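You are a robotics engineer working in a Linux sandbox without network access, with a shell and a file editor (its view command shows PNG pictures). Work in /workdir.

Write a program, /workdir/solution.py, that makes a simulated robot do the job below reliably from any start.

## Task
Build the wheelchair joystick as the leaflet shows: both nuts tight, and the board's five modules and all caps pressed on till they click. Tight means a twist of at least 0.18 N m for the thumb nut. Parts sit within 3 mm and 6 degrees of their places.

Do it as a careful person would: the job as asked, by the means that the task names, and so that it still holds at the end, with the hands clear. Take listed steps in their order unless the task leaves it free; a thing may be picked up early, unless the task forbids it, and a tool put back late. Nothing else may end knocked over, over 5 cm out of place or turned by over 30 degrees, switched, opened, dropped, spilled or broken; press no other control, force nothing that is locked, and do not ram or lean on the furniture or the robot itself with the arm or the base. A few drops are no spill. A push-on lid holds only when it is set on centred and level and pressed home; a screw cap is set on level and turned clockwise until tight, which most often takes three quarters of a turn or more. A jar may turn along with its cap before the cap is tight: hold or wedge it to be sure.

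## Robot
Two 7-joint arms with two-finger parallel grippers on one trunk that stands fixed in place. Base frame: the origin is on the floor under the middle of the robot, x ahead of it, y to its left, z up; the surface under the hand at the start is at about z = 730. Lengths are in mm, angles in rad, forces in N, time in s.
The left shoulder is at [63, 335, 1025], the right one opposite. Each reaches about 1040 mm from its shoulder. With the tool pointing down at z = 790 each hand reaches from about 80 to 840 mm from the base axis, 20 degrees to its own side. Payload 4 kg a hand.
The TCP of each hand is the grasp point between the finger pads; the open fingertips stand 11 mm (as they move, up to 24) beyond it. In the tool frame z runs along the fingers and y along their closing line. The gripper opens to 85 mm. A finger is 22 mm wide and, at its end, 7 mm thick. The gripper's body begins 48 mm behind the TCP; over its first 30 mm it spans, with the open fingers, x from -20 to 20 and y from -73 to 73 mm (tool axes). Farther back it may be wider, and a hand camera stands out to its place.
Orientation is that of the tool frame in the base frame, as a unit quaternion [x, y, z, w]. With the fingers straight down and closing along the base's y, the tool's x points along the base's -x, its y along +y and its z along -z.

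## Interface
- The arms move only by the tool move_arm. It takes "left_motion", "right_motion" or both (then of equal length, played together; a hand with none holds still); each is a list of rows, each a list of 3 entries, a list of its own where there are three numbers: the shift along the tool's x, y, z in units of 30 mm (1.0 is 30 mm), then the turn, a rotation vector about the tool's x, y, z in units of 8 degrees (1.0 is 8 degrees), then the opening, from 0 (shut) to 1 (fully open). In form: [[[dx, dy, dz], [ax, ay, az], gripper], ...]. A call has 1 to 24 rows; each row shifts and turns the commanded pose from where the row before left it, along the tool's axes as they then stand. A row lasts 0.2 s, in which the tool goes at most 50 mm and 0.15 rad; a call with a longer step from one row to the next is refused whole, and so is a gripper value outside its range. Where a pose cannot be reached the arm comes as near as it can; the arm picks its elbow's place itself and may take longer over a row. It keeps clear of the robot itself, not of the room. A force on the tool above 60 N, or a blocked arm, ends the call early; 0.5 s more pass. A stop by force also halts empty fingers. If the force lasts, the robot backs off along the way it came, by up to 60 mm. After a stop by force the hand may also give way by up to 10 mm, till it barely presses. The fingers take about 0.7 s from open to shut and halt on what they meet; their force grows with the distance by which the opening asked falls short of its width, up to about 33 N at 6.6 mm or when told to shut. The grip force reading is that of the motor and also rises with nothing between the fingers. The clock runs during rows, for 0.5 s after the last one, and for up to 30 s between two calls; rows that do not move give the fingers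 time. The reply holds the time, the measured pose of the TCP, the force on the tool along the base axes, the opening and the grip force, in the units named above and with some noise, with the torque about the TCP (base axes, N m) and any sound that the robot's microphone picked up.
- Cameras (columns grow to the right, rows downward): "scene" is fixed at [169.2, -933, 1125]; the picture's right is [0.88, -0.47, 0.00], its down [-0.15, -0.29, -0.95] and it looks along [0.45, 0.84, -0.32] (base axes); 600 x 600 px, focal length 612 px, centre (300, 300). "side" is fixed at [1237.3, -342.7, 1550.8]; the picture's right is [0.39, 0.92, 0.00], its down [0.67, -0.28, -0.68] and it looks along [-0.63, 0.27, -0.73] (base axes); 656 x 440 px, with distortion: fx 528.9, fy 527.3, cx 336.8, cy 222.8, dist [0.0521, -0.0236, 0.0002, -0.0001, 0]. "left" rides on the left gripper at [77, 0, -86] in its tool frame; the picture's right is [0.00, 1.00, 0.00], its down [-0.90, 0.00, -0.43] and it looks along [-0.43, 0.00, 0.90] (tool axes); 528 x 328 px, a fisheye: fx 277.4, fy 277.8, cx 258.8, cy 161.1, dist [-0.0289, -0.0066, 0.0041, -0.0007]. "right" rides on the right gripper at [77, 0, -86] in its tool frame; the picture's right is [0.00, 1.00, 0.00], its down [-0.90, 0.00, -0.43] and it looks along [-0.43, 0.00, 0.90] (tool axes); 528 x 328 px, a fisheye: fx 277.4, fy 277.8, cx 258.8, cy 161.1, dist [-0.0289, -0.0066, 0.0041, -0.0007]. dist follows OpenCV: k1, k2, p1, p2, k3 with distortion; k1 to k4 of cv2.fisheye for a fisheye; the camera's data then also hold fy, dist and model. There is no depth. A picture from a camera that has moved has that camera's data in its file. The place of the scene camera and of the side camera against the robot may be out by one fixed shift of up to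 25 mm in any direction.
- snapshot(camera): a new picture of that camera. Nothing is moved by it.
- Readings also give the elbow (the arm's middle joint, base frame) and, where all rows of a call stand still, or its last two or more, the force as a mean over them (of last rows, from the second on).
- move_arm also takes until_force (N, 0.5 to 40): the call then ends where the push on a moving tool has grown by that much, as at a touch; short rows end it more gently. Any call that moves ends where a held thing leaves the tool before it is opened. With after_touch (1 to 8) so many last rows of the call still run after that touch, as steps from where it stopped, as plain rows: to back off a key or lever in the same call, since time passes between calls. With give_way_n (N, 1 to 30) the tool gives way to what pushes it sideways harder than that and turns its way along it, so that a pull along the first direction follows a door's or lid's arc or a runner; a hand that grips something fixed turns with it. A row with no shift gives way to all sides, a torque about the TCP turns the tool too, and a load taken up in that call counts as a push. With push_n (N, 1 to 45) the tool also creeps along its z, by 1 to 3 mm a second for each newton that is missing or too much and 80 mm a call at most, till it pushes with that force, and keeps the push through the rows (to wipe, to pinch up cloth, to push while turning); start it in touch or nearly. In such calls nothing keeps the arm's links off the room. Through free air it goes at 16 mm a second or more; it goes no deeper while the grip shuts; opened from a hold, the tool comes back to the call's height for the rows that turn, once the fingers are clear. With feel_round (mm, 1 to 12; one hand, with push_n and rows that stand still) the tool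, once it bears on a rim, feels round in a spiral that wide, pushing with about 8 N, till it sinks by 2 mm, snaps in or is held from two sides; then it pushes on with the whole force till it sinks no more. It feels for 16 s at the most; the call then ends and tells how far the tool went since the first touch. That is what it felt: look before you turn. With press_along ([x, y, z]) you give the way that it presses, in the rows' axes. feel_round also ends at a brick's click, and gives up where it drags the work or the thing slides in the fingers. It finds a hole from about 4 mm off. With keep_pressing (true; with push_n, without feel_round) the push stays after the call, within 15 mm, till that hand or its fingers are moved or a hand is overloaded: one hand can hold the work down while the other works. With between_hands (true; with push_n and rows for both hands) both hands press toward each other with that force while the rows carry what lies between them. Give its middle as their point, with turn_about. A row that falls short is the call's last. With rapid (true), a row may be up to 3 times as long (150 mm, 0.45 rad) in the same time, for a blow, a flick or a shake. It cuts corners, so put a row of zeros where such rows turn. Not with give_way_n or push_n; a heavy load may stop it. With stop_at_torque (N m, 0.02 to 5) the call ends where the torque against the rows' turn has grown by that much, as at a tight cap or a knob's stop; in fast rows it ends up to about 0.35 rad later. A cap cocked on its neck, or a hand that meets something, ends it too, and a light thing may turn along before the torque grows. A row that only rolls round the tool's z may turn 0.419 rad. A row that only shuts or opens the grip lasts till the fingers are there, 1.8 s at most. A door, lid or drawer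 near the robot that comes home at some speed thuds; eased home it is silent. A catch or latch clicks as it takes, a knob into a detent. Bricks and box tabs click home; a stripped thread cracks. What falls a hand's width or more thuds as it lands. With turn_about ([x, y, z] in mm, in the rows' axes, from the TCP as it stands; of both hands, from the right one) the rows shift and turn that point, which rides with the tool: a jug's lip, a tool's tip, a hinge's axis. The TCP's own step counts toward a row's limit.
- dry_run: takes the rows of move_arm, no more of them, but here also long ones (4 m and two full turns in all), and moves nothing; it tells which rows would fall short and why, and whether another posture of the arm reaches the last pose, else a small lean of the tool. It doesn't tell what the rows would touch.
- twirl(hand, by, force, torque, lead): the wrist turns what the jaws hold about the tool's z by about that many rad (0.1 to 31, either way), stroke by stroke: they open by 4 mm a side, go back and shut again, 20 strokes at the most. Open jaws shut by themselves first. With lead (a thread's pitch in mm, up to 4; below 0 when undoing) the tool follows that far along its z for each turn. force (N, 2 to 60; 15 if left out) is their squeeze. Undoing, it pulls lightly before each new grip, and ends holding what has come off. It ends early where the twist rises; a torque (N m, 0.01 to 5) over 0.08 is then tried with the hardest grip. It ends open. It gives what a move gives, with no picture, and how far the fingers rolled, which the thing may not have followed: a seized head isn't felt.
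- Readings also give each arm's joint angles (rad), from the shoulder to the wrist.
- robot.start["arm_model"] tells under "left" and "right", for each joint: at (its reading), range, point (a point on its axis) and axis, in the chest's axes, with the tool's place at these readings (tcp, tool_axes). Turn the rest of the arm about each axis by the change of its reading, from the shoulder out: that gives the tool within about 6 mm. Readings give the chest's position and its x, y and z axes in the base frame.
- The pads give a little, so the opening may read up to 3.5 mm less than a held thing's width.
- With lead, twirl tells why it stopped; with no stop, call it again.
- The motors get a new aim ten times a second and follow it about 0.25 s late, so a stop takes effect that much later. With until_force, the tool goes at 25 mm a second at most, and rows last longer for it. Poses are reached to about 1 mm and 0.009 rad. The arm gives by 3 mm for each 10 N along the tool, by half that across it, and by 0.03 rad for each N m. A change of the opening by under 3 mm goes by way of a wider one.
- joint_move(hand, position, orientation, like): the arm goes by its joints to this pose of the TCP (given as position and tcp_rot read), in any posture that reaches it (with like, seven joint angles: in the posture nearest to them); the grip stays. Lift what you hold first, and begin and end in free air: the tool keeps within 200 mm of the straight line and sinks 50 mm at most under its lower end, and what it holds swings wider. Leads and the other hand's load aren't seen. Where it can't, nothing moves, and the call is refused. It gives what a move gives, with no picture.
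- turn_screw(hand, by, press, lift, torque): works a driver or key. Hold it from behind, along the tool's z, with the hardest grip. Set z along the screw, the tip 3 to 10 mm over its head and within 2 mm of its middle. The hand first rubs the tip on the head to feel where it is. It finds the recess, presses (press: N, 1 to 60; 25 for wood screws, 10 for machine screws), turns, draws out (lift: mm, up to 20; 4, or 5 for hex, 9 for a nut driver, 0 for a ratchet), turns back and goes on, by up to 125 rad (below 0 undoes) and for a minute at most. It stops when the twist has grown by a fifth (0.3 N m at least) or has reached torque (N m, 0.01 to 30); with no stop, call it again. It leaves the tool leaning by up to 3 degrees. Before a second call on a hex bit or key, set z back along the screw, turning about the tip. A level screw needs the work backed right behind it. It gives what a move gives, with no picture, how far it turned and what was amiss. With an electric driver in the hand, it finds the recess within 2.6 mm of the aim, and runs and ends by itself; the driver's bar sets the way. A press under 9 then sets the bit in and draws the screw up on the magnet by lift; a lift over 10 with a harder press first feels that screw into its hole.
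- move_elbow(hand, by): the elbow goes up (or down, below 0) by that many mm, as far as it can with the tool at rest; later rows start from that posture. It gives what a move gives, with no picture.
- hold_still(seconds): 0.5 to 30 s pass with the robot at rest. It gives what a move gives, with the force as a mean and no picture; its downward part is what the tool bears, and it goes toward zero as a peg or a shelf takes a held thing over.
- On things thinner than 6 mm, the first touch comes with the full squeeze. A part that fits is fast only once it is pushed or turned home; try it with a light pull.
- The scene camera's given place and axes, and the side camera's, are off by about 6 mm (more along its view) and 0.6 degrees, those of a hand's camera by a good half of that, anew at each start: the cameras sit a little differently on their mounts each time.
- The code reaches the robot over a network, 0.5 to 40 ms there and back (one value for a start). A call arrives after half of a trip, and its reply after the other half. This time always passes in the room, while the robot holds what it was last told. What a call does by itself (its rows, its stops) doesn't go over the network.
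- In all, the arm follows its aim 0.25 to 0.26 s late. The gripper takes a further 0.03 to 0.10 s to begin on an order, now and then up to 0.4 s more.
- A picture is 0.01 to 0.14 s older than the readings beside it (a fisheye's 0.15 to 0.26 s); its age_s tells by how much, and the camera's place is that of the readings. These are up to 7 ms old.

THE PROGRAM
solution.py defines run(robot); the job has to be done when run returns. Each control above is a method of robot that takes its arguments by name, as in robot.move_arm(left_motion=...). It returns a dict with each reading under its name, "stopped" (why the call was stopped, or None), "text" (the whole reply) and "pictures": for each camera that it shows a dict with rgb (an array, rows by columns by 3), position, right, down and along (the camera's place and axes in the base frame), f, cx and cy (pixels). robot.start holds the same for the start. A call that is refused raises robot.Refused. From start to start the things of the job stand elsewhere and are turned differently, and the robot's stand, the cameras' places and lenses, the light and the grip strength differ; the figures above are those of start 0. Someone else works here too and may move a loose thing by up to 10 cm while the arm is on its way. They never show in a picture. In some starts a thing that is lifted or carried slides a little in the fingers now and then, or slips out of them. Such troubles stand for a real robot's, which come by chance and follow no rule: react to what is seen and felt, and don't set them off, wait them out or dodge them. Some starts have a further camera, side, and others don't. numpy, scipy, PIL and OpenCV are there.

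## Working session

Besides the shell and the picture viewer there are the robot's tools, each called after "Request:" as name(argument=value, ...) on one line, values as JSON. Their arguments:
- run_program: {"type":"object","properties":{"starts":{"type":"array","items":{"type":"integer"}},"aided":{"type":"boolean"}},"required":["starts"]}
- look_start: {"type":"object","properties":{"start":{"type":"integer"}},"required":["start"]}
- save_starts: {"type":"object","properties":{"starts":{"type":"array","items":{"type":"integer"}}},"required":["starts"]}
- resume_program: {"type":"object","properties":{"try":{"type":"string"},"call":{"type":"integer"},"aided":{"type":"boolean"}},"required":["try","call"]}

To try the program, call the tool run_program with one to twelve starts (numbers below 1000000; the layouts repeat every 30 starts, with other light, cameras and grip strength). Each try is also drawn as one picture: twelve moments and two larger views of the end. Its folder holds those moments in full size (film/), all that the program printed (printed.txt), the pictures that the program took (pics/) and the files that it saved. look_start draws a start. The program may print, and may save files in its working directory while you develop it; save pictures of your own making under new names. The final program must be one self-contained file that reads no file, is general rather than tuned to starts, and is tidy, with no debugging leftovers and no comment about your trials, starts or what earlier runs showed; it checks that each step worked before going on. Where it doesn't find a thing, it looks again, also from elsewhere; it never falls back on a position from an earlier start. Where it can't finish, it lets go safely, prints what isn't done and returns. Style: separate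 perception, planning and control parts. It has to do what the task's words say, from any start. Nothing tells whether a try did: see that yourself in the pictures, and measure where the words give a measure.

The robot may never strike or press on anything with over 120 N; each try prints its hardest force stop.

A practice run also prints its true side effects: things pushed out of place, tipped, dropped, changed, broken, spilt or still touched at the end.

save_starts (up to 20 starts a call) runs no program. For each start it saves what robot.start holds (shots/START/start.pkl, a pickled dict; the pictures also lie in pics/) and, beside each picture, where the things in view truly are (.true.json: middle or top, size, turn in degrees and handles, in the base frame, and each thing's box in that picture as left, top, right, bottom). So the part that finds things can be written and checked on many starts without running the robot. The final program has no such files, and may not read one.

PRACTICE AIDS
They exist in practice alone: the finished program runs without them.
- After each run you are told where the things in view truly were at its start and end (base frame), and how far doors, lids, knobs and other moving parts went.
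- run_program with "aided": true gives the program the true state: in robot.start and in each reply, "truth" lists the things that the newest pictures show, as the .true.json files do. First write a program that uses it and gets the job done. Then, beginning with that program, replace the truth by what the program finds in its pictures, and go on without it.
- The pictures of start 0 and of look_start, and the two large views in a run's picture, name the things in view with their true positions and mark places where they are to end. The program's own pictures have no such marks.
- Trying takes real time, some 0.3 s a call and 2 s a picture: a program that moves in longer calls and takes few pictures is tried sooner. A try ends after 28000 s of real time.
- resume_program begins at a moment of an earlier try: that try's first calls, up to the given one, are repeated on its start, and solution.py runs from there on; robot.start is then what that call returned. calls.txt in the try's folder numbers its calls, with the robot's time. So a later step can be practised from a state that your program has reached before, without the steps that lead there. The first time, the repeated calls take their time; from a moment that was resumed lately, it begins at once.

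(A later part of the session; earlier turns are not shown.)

```bash
cd /workdir && cat src/34_measure.py src/36_fallen.py; cat t53.py t51.py devlog.py
```

```text
# ======================================================================================
# Perception: fine measuring by edges, and calibration of the hand cameras
# ======================================================================================

@dataclass
class Edges:
    """Visible edge points of a shape in one view, and where the picture has them."""
    view: View
    points: np.ndarray
    normals: np.ndarray
    contrast: np.ndarray
    pixels: np.ndarray
    weights: np.ndarray = None

    def errors(self, camera_from_shape):
        return ((self.view.pixels(apply(camera_from_shape, self.points)) - self.pixels) * self.normals).sum(1)


def visible_edges(view, shape, T, others=()):
    """The edges of shape at T that view should show, with the change of colour across each."""
    eye = view.eye
    points, tangents = shape.edges(apply(inverse(T), eye))
    world = apply(T, points)
    pixels = view.project(world)
    along = view.project(world + 0.1 * tangents @ T[:3, :3].T) - pixels
    distance = np.linalg.norm(world - eye, axis=1)
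    seen = view.shows(pixels) & (np.linalg.norm(along, axis=1) * distance > 0.03 * view.focal[0])
    points, pixels, distance = points[seen], pixels[seen], distance[seen]
    normals = unit(along[seen]) @ np.array([[0.0, 1.0], [-1.0, 0.0]])
    rays = view.rays((pixels + np.array([-0.15, 0.15, -1.2, 1.2])[:, None, None] * normals).reshape(-1, 2))
    depth, colour, owner = render([(shape, T), *others], eye, rays)
    colour = np.minimum(colour, BRIGHTEST * TABLE_TOP / view.table_at(apply(T, shape.middle)))
    depth, colour, owner = depth.reshape(4, -1), colour.reshape(4, len(points), 3), owner.reshape(4, -1)
    own = (np.abs(depth[:2] - distance) < 1.5) & (owner[:2] == 0)
    keep = own.any(0) & (depth[:2].min(0) > distance - 1.5)
    keep &= (np.abs(depth[0] - depth[1]) > 3) | (np.linalg.norm(colour[1] - colour[0], axis=1) > 4)
    contrast = (colour[1] - colour[0] + colour[3] - colour[2]) / 2
    return Edges(view, points[keep], normals[keep], contrast[keep], pixels[keep])


def snap_edges(edges, reach):
    """Moves each edge point to the best matching edge of the picture within reach pixels."""
    steps = np.arange(-reach - 1, reach + 1.01, 0.5)
    normals = edges.normals[:, None, None]
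    sideways = normals[..., ::-1] * [1, -1] * np.array([-1.0, 0.0, 1.0])[:, None]
    taps = edges.pixels[:, None, None] + normals * steps[:, None, None] + sideways
    profile = edges.view.sample(edges.view.rgb, taps).mean(2)
    gradient = profile[:, 2:] - profile[:, :-2]
    trust = np.clip((np.linalg.norm(edges.contrast, axis=1, keepdims=True) - 25) / 50, 0, 0.85)
    signed = (gradient * unit(edges.contrast)[:, None]).sum(-1)
    unsigned = np.linalg.norm(gradient, axis=-1) * np.where(signed < 0, 1 - trust, 1)
    strength = trust * np.maximum(signed, 0) + (1 - trust) * unsigned
    left, mid, right, offsets = strength[:, :-2], strength[:, 1:-1], strength[:, 2:], steps[2:-2]
    merit = np.where((mid > left) & (mid >= right), np.sqrt(mid) * np.exp(-0.5 * (offsets / reach) ** 2), 0)
    best = np.arange(len(merit)), merit.argmax(1)
    curvature = np.minimum(left[best] - 2 * mid[best] + right[best], -1e-6)
    offset = offsets[best[1]] + 0.25 * np.clip((left[best] - right[best]) / curvature, -1, 1)
    weights = np.where(merit[best] > 0, np.clip((mid[best] - 2.5) / 18, 0, 1), 0)
    return replace(edges, pixels=edges.pixels + offset[:, None] * edges.normals, weights=weights)


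def robust_solve(errors, weights, spread, scale, start):
    """Parameters near start that make errors(parameters) small; spread is how far each may be from zero."""
    x, here = start.copy(), errors(start)
    steps = np.minimum(spread, 1.0) * 1e-3
    slope = np.column_stack([(errors(x + d) - here) / h for d, h in zip(np.diag(steps), steps)])
    for _ in range(4):
        trust = weights / (1 + (here / scale) ** 2) ** 2
        normal = slope.T @ (slope * trust[:, None]) + np.diag(1 / spread ** 2)
        x -= np.linalg.solve(normal, slope.T @ (trust * here) + x / spread ** 2)
        here = errors(x)
    return x, here


ON_TABLE = (5, 5, 0, 0, 0, 0.2)


def fit(views, shape, T, others=(), spread=ON_TABLE, pivot=None, reaches=(3, 2, 1.5)):
    """Fits shape to the edges of the views by shifts and turns in the frame pivot, within spread.

    Returns the pose and the share of the shape's strong edges that the pictures have there.
    """
    pivot = pose(*T[:3, 3]) if pivot is None else pivot
    spread, local, x, share = np.maximum(spread, 1e-5), inverse(pivot) @ T, np.zeros(6), 0.0

    def errors(x):
        moved = pivot @ rigid(x[:3], x[3:]) @ local
        return np.concatenate([edges.errors(inverse(edges.view.pose) @ moved) for edges in found])

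    for reach in reaches:
        found = [visible_edges(view, shape, T, others) for view in views]
        found = [snap_edges(edges, reach) for edges in found if len(edges.points) >= 12]
        if not found:
            return T, 0.0
        weights = np.concatenate([edges.weights for edges in found])
        x, residuals = robust_solve(errors, weights, spread, reach / 2.5, x)
        T = pivot @ rigid(x[:3], x[3:]) @ local
        expected = np.minimum(np.linalg.norm(np.vstack([edges.contrast for edges in found]), axis=1), 80) + 1
        share = np.average((np.abs(residuals) < 1) & (weights > 0.2), weights=expected)
    return T, share


def calibrate(views, things):
    """Adjusts the camera's mount, and the poses of things, till the views of that camera agree."""
    mount, nominal = views[0].mount, Mount().pose
    sightings = []
    for view, thing in itertools.product(views, things):
        if np.linalg.norm(view.eye - thing.pose[:3, 3]) < 420:
            others = [(other.shape, other.pose) for other in things if other is not thing]
            score, T = match(view, thing.shape, [thing.pose], 15, others)
            if score > 0.75:
                sightings.append((view, thing, T, others))
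    seen = [thing for thing in things if sum(thing is sighting[1] for sighting in sightings) > 1]
    sightings = [sighting for sighting in sightings if sighting[1] in seen]
    spread = np.array([6, 6, 6, 0.02, 0.02, 0.02] + [10, 10, 0.2] * len(seen))
    x, first = np.zeros(len(spread)), [thing.pose for thing in seen]

    def unpack(x):
        return nominal @ rigid(x[:3], x[3:6]), {
            thing: T @ pose(dx, dy, 0, yaw) for thing, T, (dx, dy, yaw) in zip(seen, first, x[6:].reshape(-1, 3))}

    def errors(x):
        mounted, poses = unpack(x)
        return np.concatenate([edges.errors(inverse(edges.view.tool @ mounted) @ poses[thing])
                               for thing, edges in found])

    for reach, scale in ((3, 8), (4, 2), (3, 1.2), (2, 0.8), (1.5, 0.6)):
        found = [(thing, visible_edges(view, thing.shape, T if scale > 5 else thing.pose, others))
                 for view, thing, T, others in sightings]
        found = [(thing, snap_edges(edges, reach)) for thing, edges in found if len(edges.points) > 12]
        weights = np.concatenate([edges.weights for _, edges in found])
        x, residuals = robust_solve(errors, weights, spread, scale, x)
        mount.pose, poses = unpack(x)
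        for thing in seen:
            thing.pose = poses[thing]
    return np.median(np.abs(residuals[weights > 0.3]))


def locate(view, scene, thing):
    """Measures a thing near where it is believed to be; None if it is not there."""
    shape, others, step = thing.shape, scene.shapes(thing), yaw_step(thing.shape)
    towards = apply(thing.pose, shape.middle) - view.eye

    def in_line(T):
        middle = apply(T, shape.middle)
        return shifted(T, view.eye + towards * (middle[2] - view.eye[2]) / towards[2] - middle)

    if shape.radius < SMALL:
        families = [turned_about_middle(shape, stance, angles) for stance in thing.stances()
                    for angles in np.array_split(np.arange(0, thing.repeat(stance) or 1e-3, step / 2),
                                                 1 + (thing.repeat(stance) > 4))]
    else:
        rises = [TABLE + floor - thing.pose[2, 3] for floor in thing.floors] if len(thing.floors) > 1 else [0]
        angles = (-step, 0, step) if thing.repeat(thing.pose) else (0,)
        families = [turned_about_middle(shape, shifted(thing.pose, UP * rise), angles) for rise in rises]
    fits = []
    for family in families:
        score, T = match(view, shape, [in_line(T) for T in family], 14, others)
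        if np.linalg.norm((apply(T, shape.middle) - apply(thing.pose, shape.middle))[:2]) > 10:
            score, T = match(view, shape, [T], 14, others)
        T, share = fit([view], shape, T, others + view.carried, ON_TABLE if thing.repeat(T) else (5, 5, 0, 0, 0, 0))
        far = shape.radius > 100 and math.dist(T[:2, 3], thing.pose[:2, 3]) > 8
        if share > 0.35 and score + share / 2 > 0.8 and not far:
            expected = T[:3, 2] @ (thing.uprightness * UP + thing.pose[:3, 2])
            fits.append((share - 0.3 * math.log(1.01 - min(score, 1)) + 0.04 * expected, T))
    return max(fits, key=lambda found: found[0], default=(0, None))[1]


def still_there(view, scene, part):
    """Whether a part is where it was measured, seen with the fingers round it and in their shadow."""
    here, nearby = (match(view, part.shape, [part.pose], reach, scene.shapes(part), 0.8)[0] for reach in (1.5, 8))
    return here > max(0.35, nearby - 0.06)


def review(view, scene):
    """Checks the things that view should show well, and looks in it for those that are gone."""
    gone = []
    for thing in (*scene.loose(), scene.rest):
        if thing.pose is None or thing.perched or np.linalg.norm(thing.pose[:3, 3] - view.eye) > 340:
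            continue
        points, others = apply(thing.pose, thing.shape.points[::7]), scene.shapes(thing)
        hidden = render(others + view.carried, view.eye, unit(points - view.eye))[2] >= 0
        if np.mean(view.shows(view.project(points)) & ~hidden) > 0.75:
            score = match(view, thing.shape, [thing.pose], 8, others)[0]
            if score < 0.3 or score < 0.55 and fit([view], thing.shape, thing.pose, others)[1] < 0.7:
                gone.append(thing)
    for thing in gone:
        thing.lose()
    for thing in gone:
        search(Map([view], thing.last_place, (130 + thing.shape.radius,) * 2), scene, [thing])
    return gone


def measure_seat(view, scene, part):
    """The pose of the seat of a part, and the direction in which it goes off that seat."""
    base = scene.base.pose
    if part.carrier is None:
        return base @ part.seat, UP
    carrier = scene.part(part.carrier)
    T, _ = fit([view], carrier.shape, base @ carrier.seat, scene.assembly(carrier) + view.carried,
               (0.4, 0.4, 0, 0.03, 0.03, 0) if part.on_stick else (0.7, 0.7, 0, 0, 0, 0.01), reaches=(4, 2, 1.5))
    return T @ inverse(carrier.seat) @ part.seat, T[:3, 2]


def on_its_seat(views, scene, part):
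    """Whether the views show a part on its seat."""
    seat = scene.base.pose @ part.seat
    T, share = fit(views, part.shape, seat, scene.assembly(part), (2, 2, 1, 0, 0, 0.05 * bool(part.period)),
                   reaches=(4, 2, 1.5))
    return share > 0.38 and np.linalg.norm(T[:3, 3] - seat[:3, 3]) < 3


def measure_turned(view, scene, part):
    """The pose of a fitted part that is free to turn on its seat."""
    seat, others = scene.base.pose @ part.seat, scene.assembly(part)
    poses = [seat @ pose(yaw=yaw) for yaw in np.arange(0, part.period, 0.06)]
    T = match(view, part.shape, poses, 4, [other for other in others if other[1][2, 3] > seat[2, 3]])[1]
    return fit([view], part.shape, T, others)[0]
# ======================================================================================
# Perception: parts that have fallen onto the assembly
# ======================================================================================

PERCHED = 0.6               # the likeness from which a part counts as seen on the assembly
FAINTLY_PERCHED = 0.45      # the likeness that will do for a try, once nothing better has turned up


def sighted(views, shape, T, reach, others, ground):
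    """The likeness of shape, turned as in T, in the views, and the pose at which their lines of sight to it meet."""
    found = [match(view, shape, [T], reach, others, ground=ground) for view in views]
    middle, scores = apply(T, shape.middle), np.array([score for score, _ in found])
    across = [np.eye(3) - np.outer(*[unit(apply(at, shape.middle) - view.eye)] * 2) for view, (_, at) in zip(views, found)]
    shifts = [at[:3, 3] - T[:3, 3] for _, at in found]
    shift = np.linalg.solve(sum(w * A for w, A in zip(scores ** 3, across)) + 1e-4 * np.eye(3),
                            sum(w * A @ b for w, A, b in zip(scores ** 3, across, shifts)))
    misses = np.array([np.linalg.norm(A @ (shift - b)) for A, b in zip(across, shifts)])
    if not TABLE < middle[2] + shift[2] < TABLE + 130:
        return 0.0, T
    return np.mean(scores / (1 + (misses / (3 + shape.radius / 10)) ** 2)), shifted(T, shift)


def climb(views, shape, T, others, ground):
    """Turns shape about its middle, in ever smaller steps, as long as the views agree better; likeness and pose."""
    reach = 5 + shape.radius / 10
    best = sighted(views, shape, T, reach, others, ground)
    for step in np.array([2, 2, 1, 1, 0.5]) * min(0.15, 8 / shape.radius):
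        for axis in np.vstack([np.eye(3), -np.eye(3)]):
            pivot = best[1] @ pose(*shape.middle)
            turned = pivot @ rigid(turn=step * axis) @ pose(*-shape.middle)
            best = max(best, sighted(views, shape, turned, reach, others, ground), key=lambda guess: guess[0])
    return best


def find_perched(views, scene, part):
    """The likeness and the pose of a part that lies on the assembly or leans against it, from several views."""
    shape, base, others = part.shape, scene.base, scene.shapes(scene.base, part)
    ground, guesses = [(base.shape, base.pose)], []
    height = min(part.seat[2, 3], 48) + shape.middle[2] + 0.1 * shape.radius
    for x, turn in itertools.product((-80, 0, 80), part.tumbles()):
        T = shifted(turn, apply(base.pose, (x, 0, height)) - apply(turn, shape.middle))
        poses = turned_about_middle(shape, T, np.arange(0, part.repeat(T) or 1e-3, 1.5 * yaw_step(shape)))
        guesses += [match(view, shape, poses, 48, others, ground=ground) for view in views]
    for keep, improve in ((12, lambda T: sighted(views, shape, T, 20 + shape.radius / 5, others, ground)),
                          (3, lambda T: climb(views, shape, T, others, ground))):
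        guesses = [improve(T) for _, T in sorted(guesses, key=lambda guess: -guess[0])[:keep]]
    score, T = max(guesses, key=lambda guess: guess[0])
    fitted, share = fit(views, shape, T, others, (2, 2, 3, 0.1, 0.1, 0.1), pose(*apply(T, shape.middle)))
    return (score + share) / 2, fitted if share > 0.4 else T
exec(open('/workdir/rv.py').read().split("if __name__")[0])
import collections,re
mode=sys.argv[1]; res=collections.defaultdict(list)
for r in sys.argv[2:]:
    V=views(r)
    if mode=='exposed':
        for i,v in enumerate(V[:-2]):
            if all('look_on_assembly' in w.name for w in V[i:i+3]) and 'look_on_assembly' not in V[i-1].name:
                sc=scene_of(v); vs=V[i:i+3]; sc.base.pose=fit(vs,sc.base.shape,sc.base.pose,sc.shapes(sc.base),(2,2,0,0,0,0.02))[0]; out=[]
                for p in sc.exposed():
                    seat=sc.base.pose@p.seat; T,s=fit(vs,p.shape,seat,sc.assembly(p),(2,2,1,0,0,0.05*bool(p.period)),reaches=(4,2,1.5)); out.append('%s %.2f %.1f'%(p.name,s,np.linalg.norm((T-seat)[:3,3])))
                print(r,i,out)
    else:
        L=open(rundir(r)+'/log.txt').read()
        for m in re.finditer(r'PIC (\d+) [^\n]*\n   > still_there (.*?) (True|False) score (\S+)',L):
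            v=V[int(m[1])]; sc=scene_of(v); p=sc.part(m[2])
            def f(T):
                F,s=fit([v],p.shape,T,sc.shapes(p),(1.5,1.5,0,0,0,0.05*bool(p.repeat(T))),reaches=(4,2,1.5)); return s
            here=f(p.pose); off=max(f(shifted(p.pose,d)) for d in ((7,0,0),(0,7,0),(-7,0,0),(0,-7,0)))
            res[m[2]].append((here,off))
            if m[3]=='False' or here<0.45: print(r,m[1],m[2],m[3],m[4],'share %.2f off %.2f'%(here,off))
for k,v in res.items(): a=np.array(v); print('%-18s'%k,np.sort(a[:,0])[:6].round(2),np.sort(a[:,1])[::-1][:4].round(2))
exec(open('fake.py').read().split("if __name__")[0])
import os; os.chdir('tmp')
exec(open('../devlog.py').read()); os.chdir('..')
exec(open('x3.py').read())
_LANES={n:[('stick unit',1),('circuit board',1)] for n in range(30)}
f=Fake(1,layout_poses(1),1); run(f); print(report(f))


# ---------------------------------------------------------------- development logging
import pickle as _pk, sys as _sys, time as _time, traceback as _tb
_LOG = open('log.txt', 'w'); _PICS = open('views.pkl', 'wb'); _MOVES = open('moves.pkl', 'wb'); _S = dict(job=None, n=0, calls=0, t=0)
def log(*a):
    print(*a, file=_LOG, flush=True)
def _where(skip=2):
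    f = _sys._getframe(skip); names = []
    while f and len(names) < 6:
        n = f.f_code.co_name
        if n in ('build', 'run'): break
        if n not in ('play', 'install', '_wrapped', 'call'): names.append(n)
        f = f.f_back
    return '.'.join(names[::-1])
def _f(v, n=1): return '[' + ' '.join('%.*f' % (n, x) for x in v) + ']'
class _Robot:
    def __init__(s, r): s.r = r; s.start = r.start; s.Refused = r.Refused
    def __getattr__(s, name):
        def call(**kw):
            rep = getattr(s.r, name)(**kw); _S['calls'] += 1
            h = 'left' if 'left_motion' in kw or kw.get('camera') == 'left' or kw.get('hand') == 'left' else 'right'
            _S['t'] = rep.get('t', _S['t'])
            if name == 'snapshot':
                job = _S['job']; arm = job.arms.get(kw['camera']); sc = job.scene; pic = dict(rep['pictures'][kw['camera']])
                pic['rgb'] = cv2.imencode('.png', pic['rgb'])[1]
                if arm:
                    pic.update(tcp=arm.reading('position'), width=min(85., arm.width), hand=h, name=_where(), truth=rep.get('truth', []), t=_S['t'], call=_S['calls'],
                           mount=arm.mount.pose.copy(), load=(arm.load.part.name, arm.load.hold.copy()) if arm.load else None,
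                           belief={p.name: p.pose for p in (*sc.parts, sc.rest, sc.leaflet)}, fitted=[p.name for p in sc.parts if p.fitted])
                    _pk.dump(pic, _PICS); _PICS.flush()
                log('#%d t%.0f PIC %d %s %s' % (_S['calls'], _S['t'], _S['n'], h, _where())); _S['n'] += 1; _S['truth'] = rep.get('truth', [])
            else:
                _pk.dump(dict(name=name, kw=kw, where=_where(), hand=h, aim=_S.get('aim'), rep={k: v for k, v in rep.items() if k not in ('pictures',)}), _MOVES); _MOVES.flush()
                o = ' '.join('%s=%s' % (k, round(v, 2) if isinstance(v, float) else v) for k, v in kw.items() if 'motion' not in k)
                extra = [l for l in rep['text'].splitlines() if l.startswith('heard') or 'short' in l or 'felt' in l]
                R = Rotation.from_quat(rep[h + '_tcp_rot']).as_matrix()
                log('#%d t%.0f %s %s r%d %s p%s y%.2f w%.1f F%s Tz%.2f %s %s' % (_S['calls'], _S['t'], h[0], _where(), len(kw.get(h + '_motion', [])), o, _f(rep[h + '_position']) + (' e' + _f(rep[h + '_position'] - _S['aim'][:3, 3]) if _S.get('aim') is not None and np.linalg.norm(rep[h + '_position'] - _S['aim'][:3, 3]) < 15 else ''),
                    math.atan2(-R[1, 0], -R[0, 0]), rep[h + '_gripper_width'], _f(rep.get(h + '_mean force', rep[h + '_wrist_force'])), rep[h + '_wrist_torque'][2],
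                    'STOP ' + rep['stopped'][:150] if rep['stopped'] else '', ' | '.join(extra)[:300]))
            return rep
        return call
def _spy(name, show):
    old = globals()[name]
    def _wrapped(*a, **k):
        t = _time.process_time(); out = old(*a, **k)
        try: log('   >', name, show(out, *a, **k), 'cpu %.1f' % (_time.process_time() - t))
        except Exception as e: log('   >', name, 'logerr', repr(e))
        return out
    globals()[name] = _wrapped
def _p(T): return 'None' if T is None else '%s yaw %.1f lean %.1f' % (_f(T[:3, 3]), math.degrees(yaw_of(T)), math.degrees(lean_of(T)))
def _true(T):
    if T is None: return ''
    t = min(_S.get('truth') or [None], key=lambda t: t and math.dist(t['centre'][:2], T[:2, 3]) + 0.3 * abs(t['foot_top_z'][0] - T[2, 3]))
    return '' if t is None else 'TRUE %s %s z%.0f yaw %.0f tilt %.0f' % (t['name'], _f(t['centre'][:2], 0), t['foot_top_z'][0], t['yaw'], t['tilt'])
exec(open('/workdir/spies.py').read())
_print = print
def print(*a, **k):
    _print(*a, **k)
    if 'file' not in k: _print('***', *a, file=_LOG, flush=True)
_init = Job.__init__
def _job_init(self, robot): _init(self, robot); _S['job'] = self
Job.__init__ = _job_init
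_rows = Arm.rows
def _arm_rows(self, poses, step): _S['aim'] = poses[-1]; return _rows(self, poses, step)
Arm.rows = _arm_rows
_run = run
def run(robot):
    try: _run(_Robot(robot))
    except Exception: print(_tb.format_exc())
    print('time %.0f calls %d pics %d cpu %.0f' % (_S['t'], _S['calls'], _S['n'], _time.process_time()))
```

```bash
cd /workdir && cat src/50_plan.py
```

```text
# ======================================================================================
# Planning: reach, clearance, grasps, free places and routes
# ======================================================================================

SIDES = {"left": 1, "right": -1}
DOWNWARD = np.diag([-1.0, 1.0, -1.0, 1.0])
LOOK_BACK = 60.0                    # how far behind a grasp the hand stands to look at the part
WORK_PLACE = np.array([480.0, 0.0])  # where both arms reach well
QUARTER_TURNS = [(-0.55, math.pi / 2), (0.98, -math.pi / 2)]     # the tool's pitch at the grasp, and its change
TOPPLINGS = [(0, 1.0), (0, -1.0)]                                # the tool's pitch, and how far it then leans aside
NO_WAY = math.inf


def tool_pose(position, yaw, tilt=(0, 0, 0)):
    """The tool pointing down, at yaw 0 with its camera towards the robot, then tilted."""
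    return rigid(position, tilt) @ pose(yaw=yaw) @ DOWNWARD


def tool_angles(T):
    axis = np.array([T[1, 2], -T[0, 2], 0.0])
    tilt = unit(axis) * math.atan2(np.linalg.norm(axis), -T[2, 2])
    return yaw_of(rigid(turn=-tilt) @ T @ DOWNWARD), tilt


def backed(T, distance):
    return T @ pose(z=-distance)


def parking(hand):
    return tool_pose((400, 520 * SIDES[hand], 980), 2.2 * SIDES[hand])


def wrist_of(hand, T):
    """Where the wrist is, seen from the shoulder."""
    return T[:3, 3] - 310 * T[:3, 2] - (63, 335 * SIDES[hand], 1025)


def bearing_of(hand, T):
    return math.atan2(*wrist_of(hand, T)[1::-1])


def roll_of(hand, T):
    """The turn of the tool against the arm, which must stay between 0 and a full turn."""
    return (tool_angles(T)[0] - bearing_of(hand, T)) % (2 * math.pi)


def strain(hand, T):
    """How awkward a pose of the tool is for an arm: 0 at ease, NO_WAY out of reach."""
    reach, across = np.linalg.norm(wrist_of(hand, T)), -SIDES[hand] * T[1, 3]
    if not 265 < reach < 712 or across > min(300, T[0, 3] - 130):
        return NO_WAY
    roll = abs(wrap(roll_of(hand, T)))
    if roll < (2.4 if T[2, 0] > 0.75 else 0.25):
        return NO_WAY
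    return max(0, reach - 650) / 60 + max(0, 330 - reach) / 40 + max(0, across - 100) / 100 + 4 * max(0, 0.7 - roll)


def hand_bodies(opening, load=()):
    """The shapes that move with the tool, with their poses in its frame."""
    return [(hand_shape(round(opening)), np.eye(4)), (wrist_shape(), np.eye(4)), *load]


def clearance(bodies, T, obstacles, most):
    """How near the bodies come to the obstacles with the tool at T, up to most."""
    for (body, local), (shape, at) in itertools.product(bodies, obstacles):
        most = gap(shape, at, body, T @ local, most)
        if most <= 0:
            break
    return most


def cleared(bodies, T, obstacles, margin, direction=UP):
    """T, moved along direction till the bodies are clear of the obstacles by margin."""
    while (room := clearance(bodies, T, obstacles, margin)) < margin:
        T = shifted(T, direction * max(3, margin - room))
    return T


def working_cost(hand, T, width, obstacles, back):
    """The cost of working at T and as far as back behind it, and an opening that has room there."""
    cost = max(strain(hand, T), strain(hand, backed(T, back)))
    if cost == NO_WAY:
        return NO_WAY, width
    options, shut = [], clearance(hand_bodies(width), T, obstacles, 3)
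    if shut < 1:
        return NO_WAY, width
    for spare, narrowness in ((14, 0), (9, 0.7), (5, 1.5)):
        room = clearance(hand_bodies(width + spare), T, obstacles, 8)
        options.append((narrowness + 8 / room - 1 if room > 1 else NO_WAY, width + spare))
        if room > 5:
            break
    crowding, opening = min(options)
    return cost + crowding + 3 / shut - 1, opening


@dataclass
class Stop:
    """A pose of the tool at which a part is gripped or let go, with the opening of the fingers there."""
    cost: float
    tool: np.ndarray
    opening: float
    place: np.ndarray               # the pose of the part there


@dataclass
class Transfer:
    """A way to move a part: to its seat if there is no spot, else to that spot on the table."""
    part: Part
    hand: str
    pick: Stop
    hold: np.ndarray                # the part in the tool frame
    width: float
    spot: Stop = None


def holds_of(part, floor, pitch=0.0, to_seat=True):
    """The ways to hold an upright part that stands at that height: its pose in the tool frame, width and cost."""
    sine = math.sin(pitch)
    usable = [grip for grip in part.grips if floor + grip.height > TABLE and not (grip.y and to_seat)]
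    for (rank, grip), flip in itertools.product(enumerate(usable), (0, math.pi)):
        if flip and not (part.period or grip.x):
            continue
        tips = pose(grip.x, grip.y, grip.height + 11 * abs(sine), grip.yaw + flip) @ pose(-11 * sine * math.cos(pitch))
        yield inverse(backed(tips @ tilted(pitch) @ DOWNWARD, finger_tip(grip.width))), grip.width, 2 * rank


def stops_at(hand, poses, hold, width, obstacles, back):
    """The usable stops for a part at any of the poses, the cheapest first."""
    stops = []
    for T in poses:
        cost, opening = working_cost(hand, T @ inverse(hold), width, obstacles, back)
        if cost < NO_WAY:
            stops.append(Stop(cost, T @ inverse(hold), opening, T))
    return sorted(stops, key=lambda stop: stop.cost)


def seat_stops(scene, hand, part, hold, width):
    """The stops at the seat of a part, from which it can also be lifted clear of the assembly."""
    seat = scene.base.pose @ part.seat
    over_stick = abs(part.seat[0, 3] - STICK_X) < part.shape.high[0]
    back = max(LOOK_BACK, over_stick * (scene.base.shape.high[2] + 16 - part.seat[2, 3]))
    return stops_at(hand, part.equivalents(seat), hold, width, scene.shapes(part), back)


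def cheapest_pair(hand, picks, places):
    """The cost of the best pick and place, counting the turn of the wrist between them, and the pick."""
    rolls = [[roll_of(hand, stop.tool) for stop in stops] for stops in (picks, places)]
    return min(((pick.cost + place.cost + 0.15 * abs(a - b), pick) for pick, a in zip(picks, rolls[0])
                for place, b in zip(places, rolls[1])), key=lambda pair: pair[0], default=(NO_WAY, None))


def plan_transfer(scene, part, handicaps):
    """How to take a part to its seat, or else what to move first so that this can be done; None if nothing helps.

    handicaps tells for each hand what its use adds to the cost.
    """
    if part.perched:
        return plan_salvage(scene, part, handicaps) or plan_clearing(scene, part, handicaps)
    if not seats_in_reach(scene.base.pose, 705):
        return plan_base_move(scene, handicaps)
    if lean_of(part.pose) > 0.3:
        return plan_righting(scene, part, handicaps) or plan_clearing(scene, part, handicaps)
    obstacles = scene.shapes(part)

    @lru_cache
    def seatings(floor):
        return [(hand, hold, width, cost, places) for hand in HANDS for hold, width, cost in holds_of(part, floor)
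                if (places := seat_stops(scene, hand, part, hold, width))]

    def direct(T, handicaps):
        options = []
        for hand, hold, width, extra, places in seatings(T[2, 3]):
            picks = stops_at(hand, part.equivalents(T), hold, width, obstacles, LOOK_BACK)
            cost, pick = cheapest_pair(hand, picks, places)
            options.append((cost + extra + handicaps[hand], Transfer(part, hand, pick, hold, width)))
        return min(options, key=lambda option: option[0], default=(NO_WAY, None))

    cost, transfer = direct(part.pose, handicaps)
    if cost < NO_WAY:
        return transfer
    if not seatings(TABLE):
        return plan_base_move(scene, handicaps)
    least = min(extra + places[0].cost for *_, extra, places in seatings(TABLE))
    ferry = plan_ferry(scene, part, handicaps, (scene.base.pose @ part.seat)[:2, 3],
                       lambda T: direct(T, dict.fromkeys(HANDS, 0))[0] < least + 1.7)
    return ferry or plan_clearing(scene, part, handicaps)


def seats_in_reach(T, limit):
    """Whether, with the base at T, each of its ends is within the reach of an arm."""
    return all(any(290 < np.linalg.norm(wrist_of(hand, tool_pose(apply(T, (x, 0, z)), 0))) < limit for hand in HANDS)
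               for x, z in ((STUD_X, 140), (-STUD_X, 140), (STICK_X, 170), (0, 160)))


def plan_base_move(scene, handicaps):
    here = scene.base.pose[:2, 3]
    return plan_ferry(scene, scene.base, handicaps, WORK_PLACE,
                      lambda T: seats_in_reach(T, 685) and math.dist(T[:2, 3], here) > 15)


def plan_clearing(scene, part, handicaps):
    """How to take a neighbour out of the way that leaves the hand no room at a part."""
    def apart(other, T):
        return gap(other.shape, T, part.shape, part.pose, 70)

    others = [other for other in scene.loose() if other is not part and other.pose is not None]
    for other in sorted(others, key=lambda other: apart(other, other.pose)):
        if apart(other, other.pose) < 60 and lean_of(other.pose) < 0.3:
            if transfer := plan_ferry(scene, other, handicaps, other.pose[:2, 3], lambda T: apart(other, T) >= 70):
                return transfer
    return None


def plan_ferry(scene, part, handicaps, goal, suits):
    """How to take a part to a free spot near goal that suits; the tool is pitched or rolled if need be."""
    obstacles, transfers = scene.shapes(part), []
    if part is scene.base:
        obstacles += [(shape, T) for shape, T in scene.assembly(None) if T[2, 3] + shape.high[2] > TABLE + 70]
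    for pitch, roll in itertools.product((0, 0.27, -0.27, 0.52, 0.79), (0, 0.13, -0.13)):
        if transfers and transfers[0].pick.cost < 2 * abs(pitch) + 20 * abs(roll):
            continue
        for hand, (hold, width, extra) in itertools.product(HANDS, holds_of(part, TABLE, pitch, False)):
            tips = pose(z=finger_tip(width))
            rolled = pose(z=abs(roll) * width / 2) @ tips @ rigid(turn=(roll, 0, 0)) @ inverse(tips) @ hold
            for pick in stops_at(hand, part.equivalents(part.pose), rolled, width, obstacles, LOOK_BACK)[:1]:
                pick.cost += extra + handicaps[hand] + 2 * abs(pitch) + 20 * abs(roll)
                transfers.append(Transfer(part, hand, pick, hold, width))
        transfers.sort(key=lambda transfer: transfer.pick.cost)
    for transfer in transfers[:4]:
        transfer.spot = plan_spot(scene, part, transfer.hand, transfer.hold, transfer.width,
                                  shifted(part.pose, UP * (TABLE - part.pose[2, 3])), goal, suits)
        if transfer.spot:
            return transfer
    return None


def plan_salvage(scene, part, handicaps):
    """How to take a part that has fallen onto the assembly to the table, in whatever grip has room."""
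    obstacles, T, options = scene.shapes(part), part.pose, []
    holds = [(hold, width, cost + 2 * abs(pitch), same, pose(*T[:2, 3], TABLE, yaw_of(same)))
             for pitch in (0, 0.3, -0.3) for hold, width, cost in holds_of(part, T[2, 3], pitch, False)
             for same in part.equivalents(T) if lean_of(T) < 0.6]
    holds += [(hold, width, cost + 3, T, shifted(part.resting(T), [*T[:2, 3], 0])) for hold, width, cost in pinches(part, T)]
    for hand, (hold, width, cost, at, lying) in itertools.product(HANDS, holds):
        for pick in stops_at(hand, [at], hold, width, obstacles, LOOK_BACK):
            if apply(pick.tool, hand_shape(round(pick.opening)).points)[:, 2].min() > TABLE + 1:
                options.append((pick.cost + cost + handicaps[hand], Transfer(part, hand, pick, hold, width), lying))
    for _, transfer, lying in sorted(options, key=lambda option: option[0])[:3]:
        transfer.spot = plan_spot(scene, part, transfer.hand, transfer.hold, transfer.width, lying, T[:2, 3])
        if transfer.spot:
            return transfer
    return None


def section(part, T, frame):
    """The lower and upper limits, in an upright frame, of that slice of a part at T which a finger's width covers."""
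    points = apply(inverse(frame) @ T, part.shape.edges(1e4 * T[2, :3])[0])
    points = points[np.abs(points[:, 0]) < 11]
    return points.min(0), points.max(0)


def pinches(part, T):
    """Ways to take a part at T, however it is turned, from above: its pose in the tool frame, width and cost."""
    centre = apply(T, [*part.shape.middle[:2], min(part.shape.middle[2], 18)])
    frames = [pose(*centre, yaw) for yaw in np.arange(0, 6.28, math.pi / 12)]
    lows, highs = map(np.array, zip(*(section(part, T, frame) for frame in frames)))
    widths = (highs - lows)[:, 1]
    for frame, low, width, before, after in zip(frames, lows, widths, np.roll(widths, 1), np.roll(widths, -1)):
        if width < min(before + 0.3, after + 0.3, 70):
            for share, pitch in itertools.product((0.8, 0.4, 0), (0, 0.4, -0.4)):
                tips = frame @ pose(0, low[1] + width / 2, share * low[2]) @ tilted(pitch) @ DOWNWARD
                yield inverse(backed(tips, finger_tip(width))) @ T, width, 3 * (0.8 - share) + 2 * abs(pitch)


def toppling_holds(part, T, pitch, turn):
    """Ways to hold a long fallen part at T by its top, and to lean it aside till it will fall nearer to upright.

    Gives the part's pose in the tool frame, its width, and its pose when it is let go.
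    """
    length = T[:3, np.argmax(part.shape.high)]
    after = part.resting(rigid(turn=turn * length * (1.35 if T[2, 2] < -0.5 else 1)) @ T)
    if turn and after[2, 2] < T[2, 2] + 0.5:
        return
    for flip in (0, math.pi):
        frame = pose(*apply(T, part.shape.middle), math.atan2(length[1], length[0]) + flip)
        low, high = section(part, T, frame)
        width, tips = high[1] - low[1], frame @ pose(0, (low[1] + high[1]) / 2, high[2] - 12) @ tilted(pitch) @ DOWNWARD
        hold = inverse(backed(tips, finger_tip(width))) @ T
        lowest = apply(after @ inverse(hold), hand_shape(round(width + 14)).points)[:, 2].min()
        yield hold, width, shifted(after, [*T[:2, 3], max(0, TABLE + 10 - lowest)])


def turning_holds(part, T, pitch, turn):
    """Ways to hold a fallen part at T with the tool at that pitch, and to turn it about the fingers' closing line.

    Gives the part's pose in the tool frame, its width, and its pose when it lies on the table again.
    """
    middle, widths = apply(T, part.shape.middle), {grip.yaw: grip.width for grip in part.grips}
    for same, (yaw, width), flip in itertools.product(part.equivalents(T), widths.items(), (0, math.pi)):
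        closing = (same @ pose(yaw=yaw + flip))[:3, 1]
        after = part.resting(rigid(turn=turn * closing) @ T)
        if abs(closing[2]) > 0.1 or (turn and after[2, 2] < T[2, 2] + 0.5):
            continue
        tips = pose(*middle, math.atan2(-closing[0], closing[1])) @ tilted(pitch) @ DOWNWARD @ pose(z=6)
        for lying in (np.eye(4), after @ inverse(T)):
            lowest = apply(lying @ tips, [(-11, 0, 0), (11, 0, 0)])[:, 2].min()
            tips = shifted(tips, lying[2, :3] * max(0, TABLE + 2 - lowest))
        yield inverse(backed(tips, finger_tip(width))) @ T, width, shifted(after, [*T[:2, 3], 0])


def plan_righting(scene, part, handicaps):
    """How to turn a fallen part a quarter nearer to upright, or else to lay it where that can be done."""
    obstacles, long = scene.shapes(part), part.shape.high[:2].max() > 40
    holds, turns = (toppling_holds, TOPPLINGS) if long else (turning_holds, QUARTER_TURNS)

    def picks(T, ways):
        return [(pick.cost + abs(pitch), Transfer(part, hand, pick, hold, width), after)
                for pitch, turn in ways for hold, width, after in holds(part, T, pitch, turn)
                for hand in HANDS for pick in stops_at(hand, [T], hold, width, obstacles, LOOK_BACK)]

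    def suits(T):
        return any(cost < 1.5 for cost, *_ in picks(T, turns[:1 + long]))

    for ways, test in ((turns, lambda T: True), ([(0, 0), (0.35, 0)], suits)):
        options = sorted(picks(part.pose, ways), key=lambda option: option[0] + handicaps[option[1].hand])
        for _, transfer, after in options[:3]:
            transfer.spot = plan_spot(scene, part, transfer.hand, transfer.hold, transfer.width, after, WORK_PLACE, test)
            if transfer.spot:
                return transfer
    return None


def plan_spot(scene, part, hand, hold, width, start, goal, suits=lambda T: True):
    """A stop at which the hand can set a part down on free table, lying as at start, on its way to goal."""
    obstacles, (x, y) = scene.shapes(part), np.mgrid[250:900:20, -600:600:20].reshape(2, -1)
    order = np.argsort(np.hypot(x - start[0, 3], y - start[1, 3]) + 1.3 * np.hypot(x - goal[0], y - goal[1]))
    yaws = math.pi / 6 * np.array([0, 1, -1, 2, -2, 3, -3, 4, -4, 5, -5, 6])
    load, stance = [(part.shape, hold)], shifted(start, [*-start[:2, 3], 0])
    for bodies, margin, dearest in ((load + hand_bodies(width), 25, 1.5), (load, 14, 5)):
        for i, yaw in itertools.product(order, yaws):
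            T = pose(x[i], y[i], 0, yaw) @ stance
            tool = T @ inverse(hold)
            if any(cv2.pointPolygonTest(scene.area, corner[:2], False) < 0 for corner in apply(T, part.shape.corners)):
                continue
            if strain(hand, tool) < dearest and clearance(bodies, tool, obstacles, margin) >= margin:
                cost, opening = working_cost(hand, tool, width, obstacles, LOOK_BACK)
                if cost < dearest and suits(T):
                    return Stop(cost, tool, opening, T)
    return None


def plan_vantages(scene, hand, point, distance, bodies):
    """Poses from which the camera of a hand sees the point from about that far, the easiest first."""
    obstacles, options = scene.shapes(), []
    for pitch, yaw in itertools.product((0, 0.35, 0.7), np.arange(0, 6.28, math.pi / 6)):
        T = backed(pose(*point[:2], TABLE, yaw) @ tilted(pitch) @ DOWNWARD, distance)
        if strain(hand, T) < NO_WAY and clearance(bodies, T, obstacles, 20) >= 20:
            options.append((strain(hand, T) + 2 * pitch, T))
    return sorted(options, key=lambda option: option[0])


def plan_seat_view(scene, hand, part, tool, bodies):
    """A pose near the seat from which the camera sees it past the held part."""
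    half_x, half_y = np.abs(apply(bodies[-1][1], part.shape.corners)).max(0)[:2]
    shifts = [(0, side * (half_y + 50 + 0.35 * half_x)) for side in (1, -1)]
    options = []
    for penalty, (dx, dy) in zip((1, 1, 0, 2), shifts + [(-half_x - 18, 0), (0, 0)] * int(half_x < 40)):
        T = cleared(bodies, backed(tool, 25) @ pose(dx, dy), scene.shapes(), 24)
        T[2, 3] = max(T[2, 3], TABLE + 3 * half_x ** 0.8)
        options.append((penalty + min(strain(hand, T), 10), T))
    return min(options, key=lambda option: option[0])[1]


def plan_stroke(scene, hand, tool, opening):
    """The longest turn of the tool about the upright through its TCP that has room: its first pose and its size."""
    step, bodies, obstacles = 0.1, hand_bodies(opening), scene.shapes()
    bearing = bearing_of(hand, tool)
    poses = [tool_pose(tool[:3, 3], bearing + roll) for roll in np.arange(5.4, 0.85, -step)]
    runs, count = ndimage.label([clearance(bodies, T, obstacles, 4) >= 4 for T in poses])
    longest = max((np.flatnonzero(runs == run + 1) for run in range(count)), key=len, default=[0])[:34]
    return poses[longest[0]], step * (len(longest) - 1)


def sweep(hand, start, roll, goal, step):
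    """Poses one row apart on the straight way to goal; the tool turns the way that its wrist allows."""
    (yaw0, tilt0), (yaw1, tilt1) = tool_angles(start), tool_angles(goal)
    about = roll_of(hand, goal) - roll + bearing_of(hand, goal) - bearing_of(hand, start)
    turn = about + wrap(yaw1 - yaw0 - about)
    shift = goal[:3, 3] - start[:3, 3]
    count = math.ceil(max(1, np.linalg.norm(shift) / step, (abs(turn) + np.linalg.norm(tilt1 - tilt0)) / 0.14))
    return [tool_pose(start[:3, 3] + share * shift, yaw0 + share * turn, tilt0 + share * (tilt1 - tilt0))
            for share in np.linspace(0, 1, count + 1)]


def plan_route(scene, hand, start, roll, goal, bodies, margin=16):
    """Poses that lead to goal clear of everything; a load is carried as low as that allows."""
    loaded, obstacles, routes = len(bodies) > 2, scene.shapes() + scene.hideouts(), []
    line = sweep(hand, start, roll, goal, 30 if loaded else 42)
    far = math.dist(start[:2, 3], goal[:2, 3]) > 60
    for bow in (0, 90, 180, -70, 270):
        path, needed = [], []
        for share, T in zip(np.linspace(0, 1, len(line)), line):
            T = shifted(T, (-bow * math.sin(math.pi * share), 0, 0))
            lowest = min(apply(T @ local, body.corners)[:, 2].min() for body, local in bodies)
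            lift = TABLE + (25 if loaded else 100 * far) - lowest
            T = cleared(bodies, shifted(T, UP * (lift if loaded and far else max(lift, 0))), obstacles, margin)
            path.append(T)
            needed.append(T[2, 3])
        needed = ndimage.maximum_filter1d(needed, 3)
        heights = np.minimum(np.maximum.accumulate(needed), np.maximum.accumulate(needed[::-1])[::-1])
        path = [shifted(T, UP * (z - T[2, 3])) for T, z in zip(path, heights)]
        reaches = np.array([np.linalg.norm(wrist_of(hand, T)) for T in path])
        excess = max(0, heights.max() - max(start[2, 3], goal[2, 3], TABLE + 170))
        cost = abs(bow) + 3 * excess + 40 * (max(0, reaches.max() - 720) + max(0, 255 - reaches.min()))
        routes.append((cost, path + [goal]))
        if cost < abs(bow) + 60 or not far:
            break
    return min(routes, key=lambda route: route[0])[1]


def spread_out(hand, vantages, count, roll):
    """So many easy vantages whose rolls lie well apart, in the order that suits a wrist at roll."""
    chosen = []
    for _ in range(min(count, len(vantages))):
        def merit(vantage):
            apart = min((abs(wrap(roll_of(hand, vantage[1]) - roll_of(hand, T))) for T in chosen), default=0)
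            return 2 * min(apart, 5 / count) - vantage[0] - 0.1 * abs(roll_of(hand, vantage[1]) - roll)
        chosen.append(max(vantages, key=merit)[1])
    return sorted(chosen, key=lambda T: abs(roll_of(hand, T) - roll))


def plan_calibration(scene, hand, things, bodies):
    """Three vantages round the place, within easy reach, that has the most to show."""
    def interest(point):
        near = sum(math.sqrt(thing.shape.radius) * math.exp(-(math.dist(thing.pose[:2, 3], point) / 110) ** 2)
                   for thing in things)
        return near / (1 + 3 * strain(hand, tool_pose((*point, TABLE + 150), math.pi)))
    point = max(itertools.product(range(380, 640, 30), range(-450, 451, 30)), key=interest)
    vantages = spread_out(hand, plan_vantages(scene, hand, point, 150, bodies), 3, math.pi - SIDES[hand] * 1.5)
    aside = [cleared(bodies, T @ pose(*shift), scene.shapes(), 20) for T, shift in zip(vantages, ((0, 55), (45, 0), (0, -55)))]
    return [T if strain(hand, T) < NO_WAY else centred for T, centred in zip(aside, vantages)]
```

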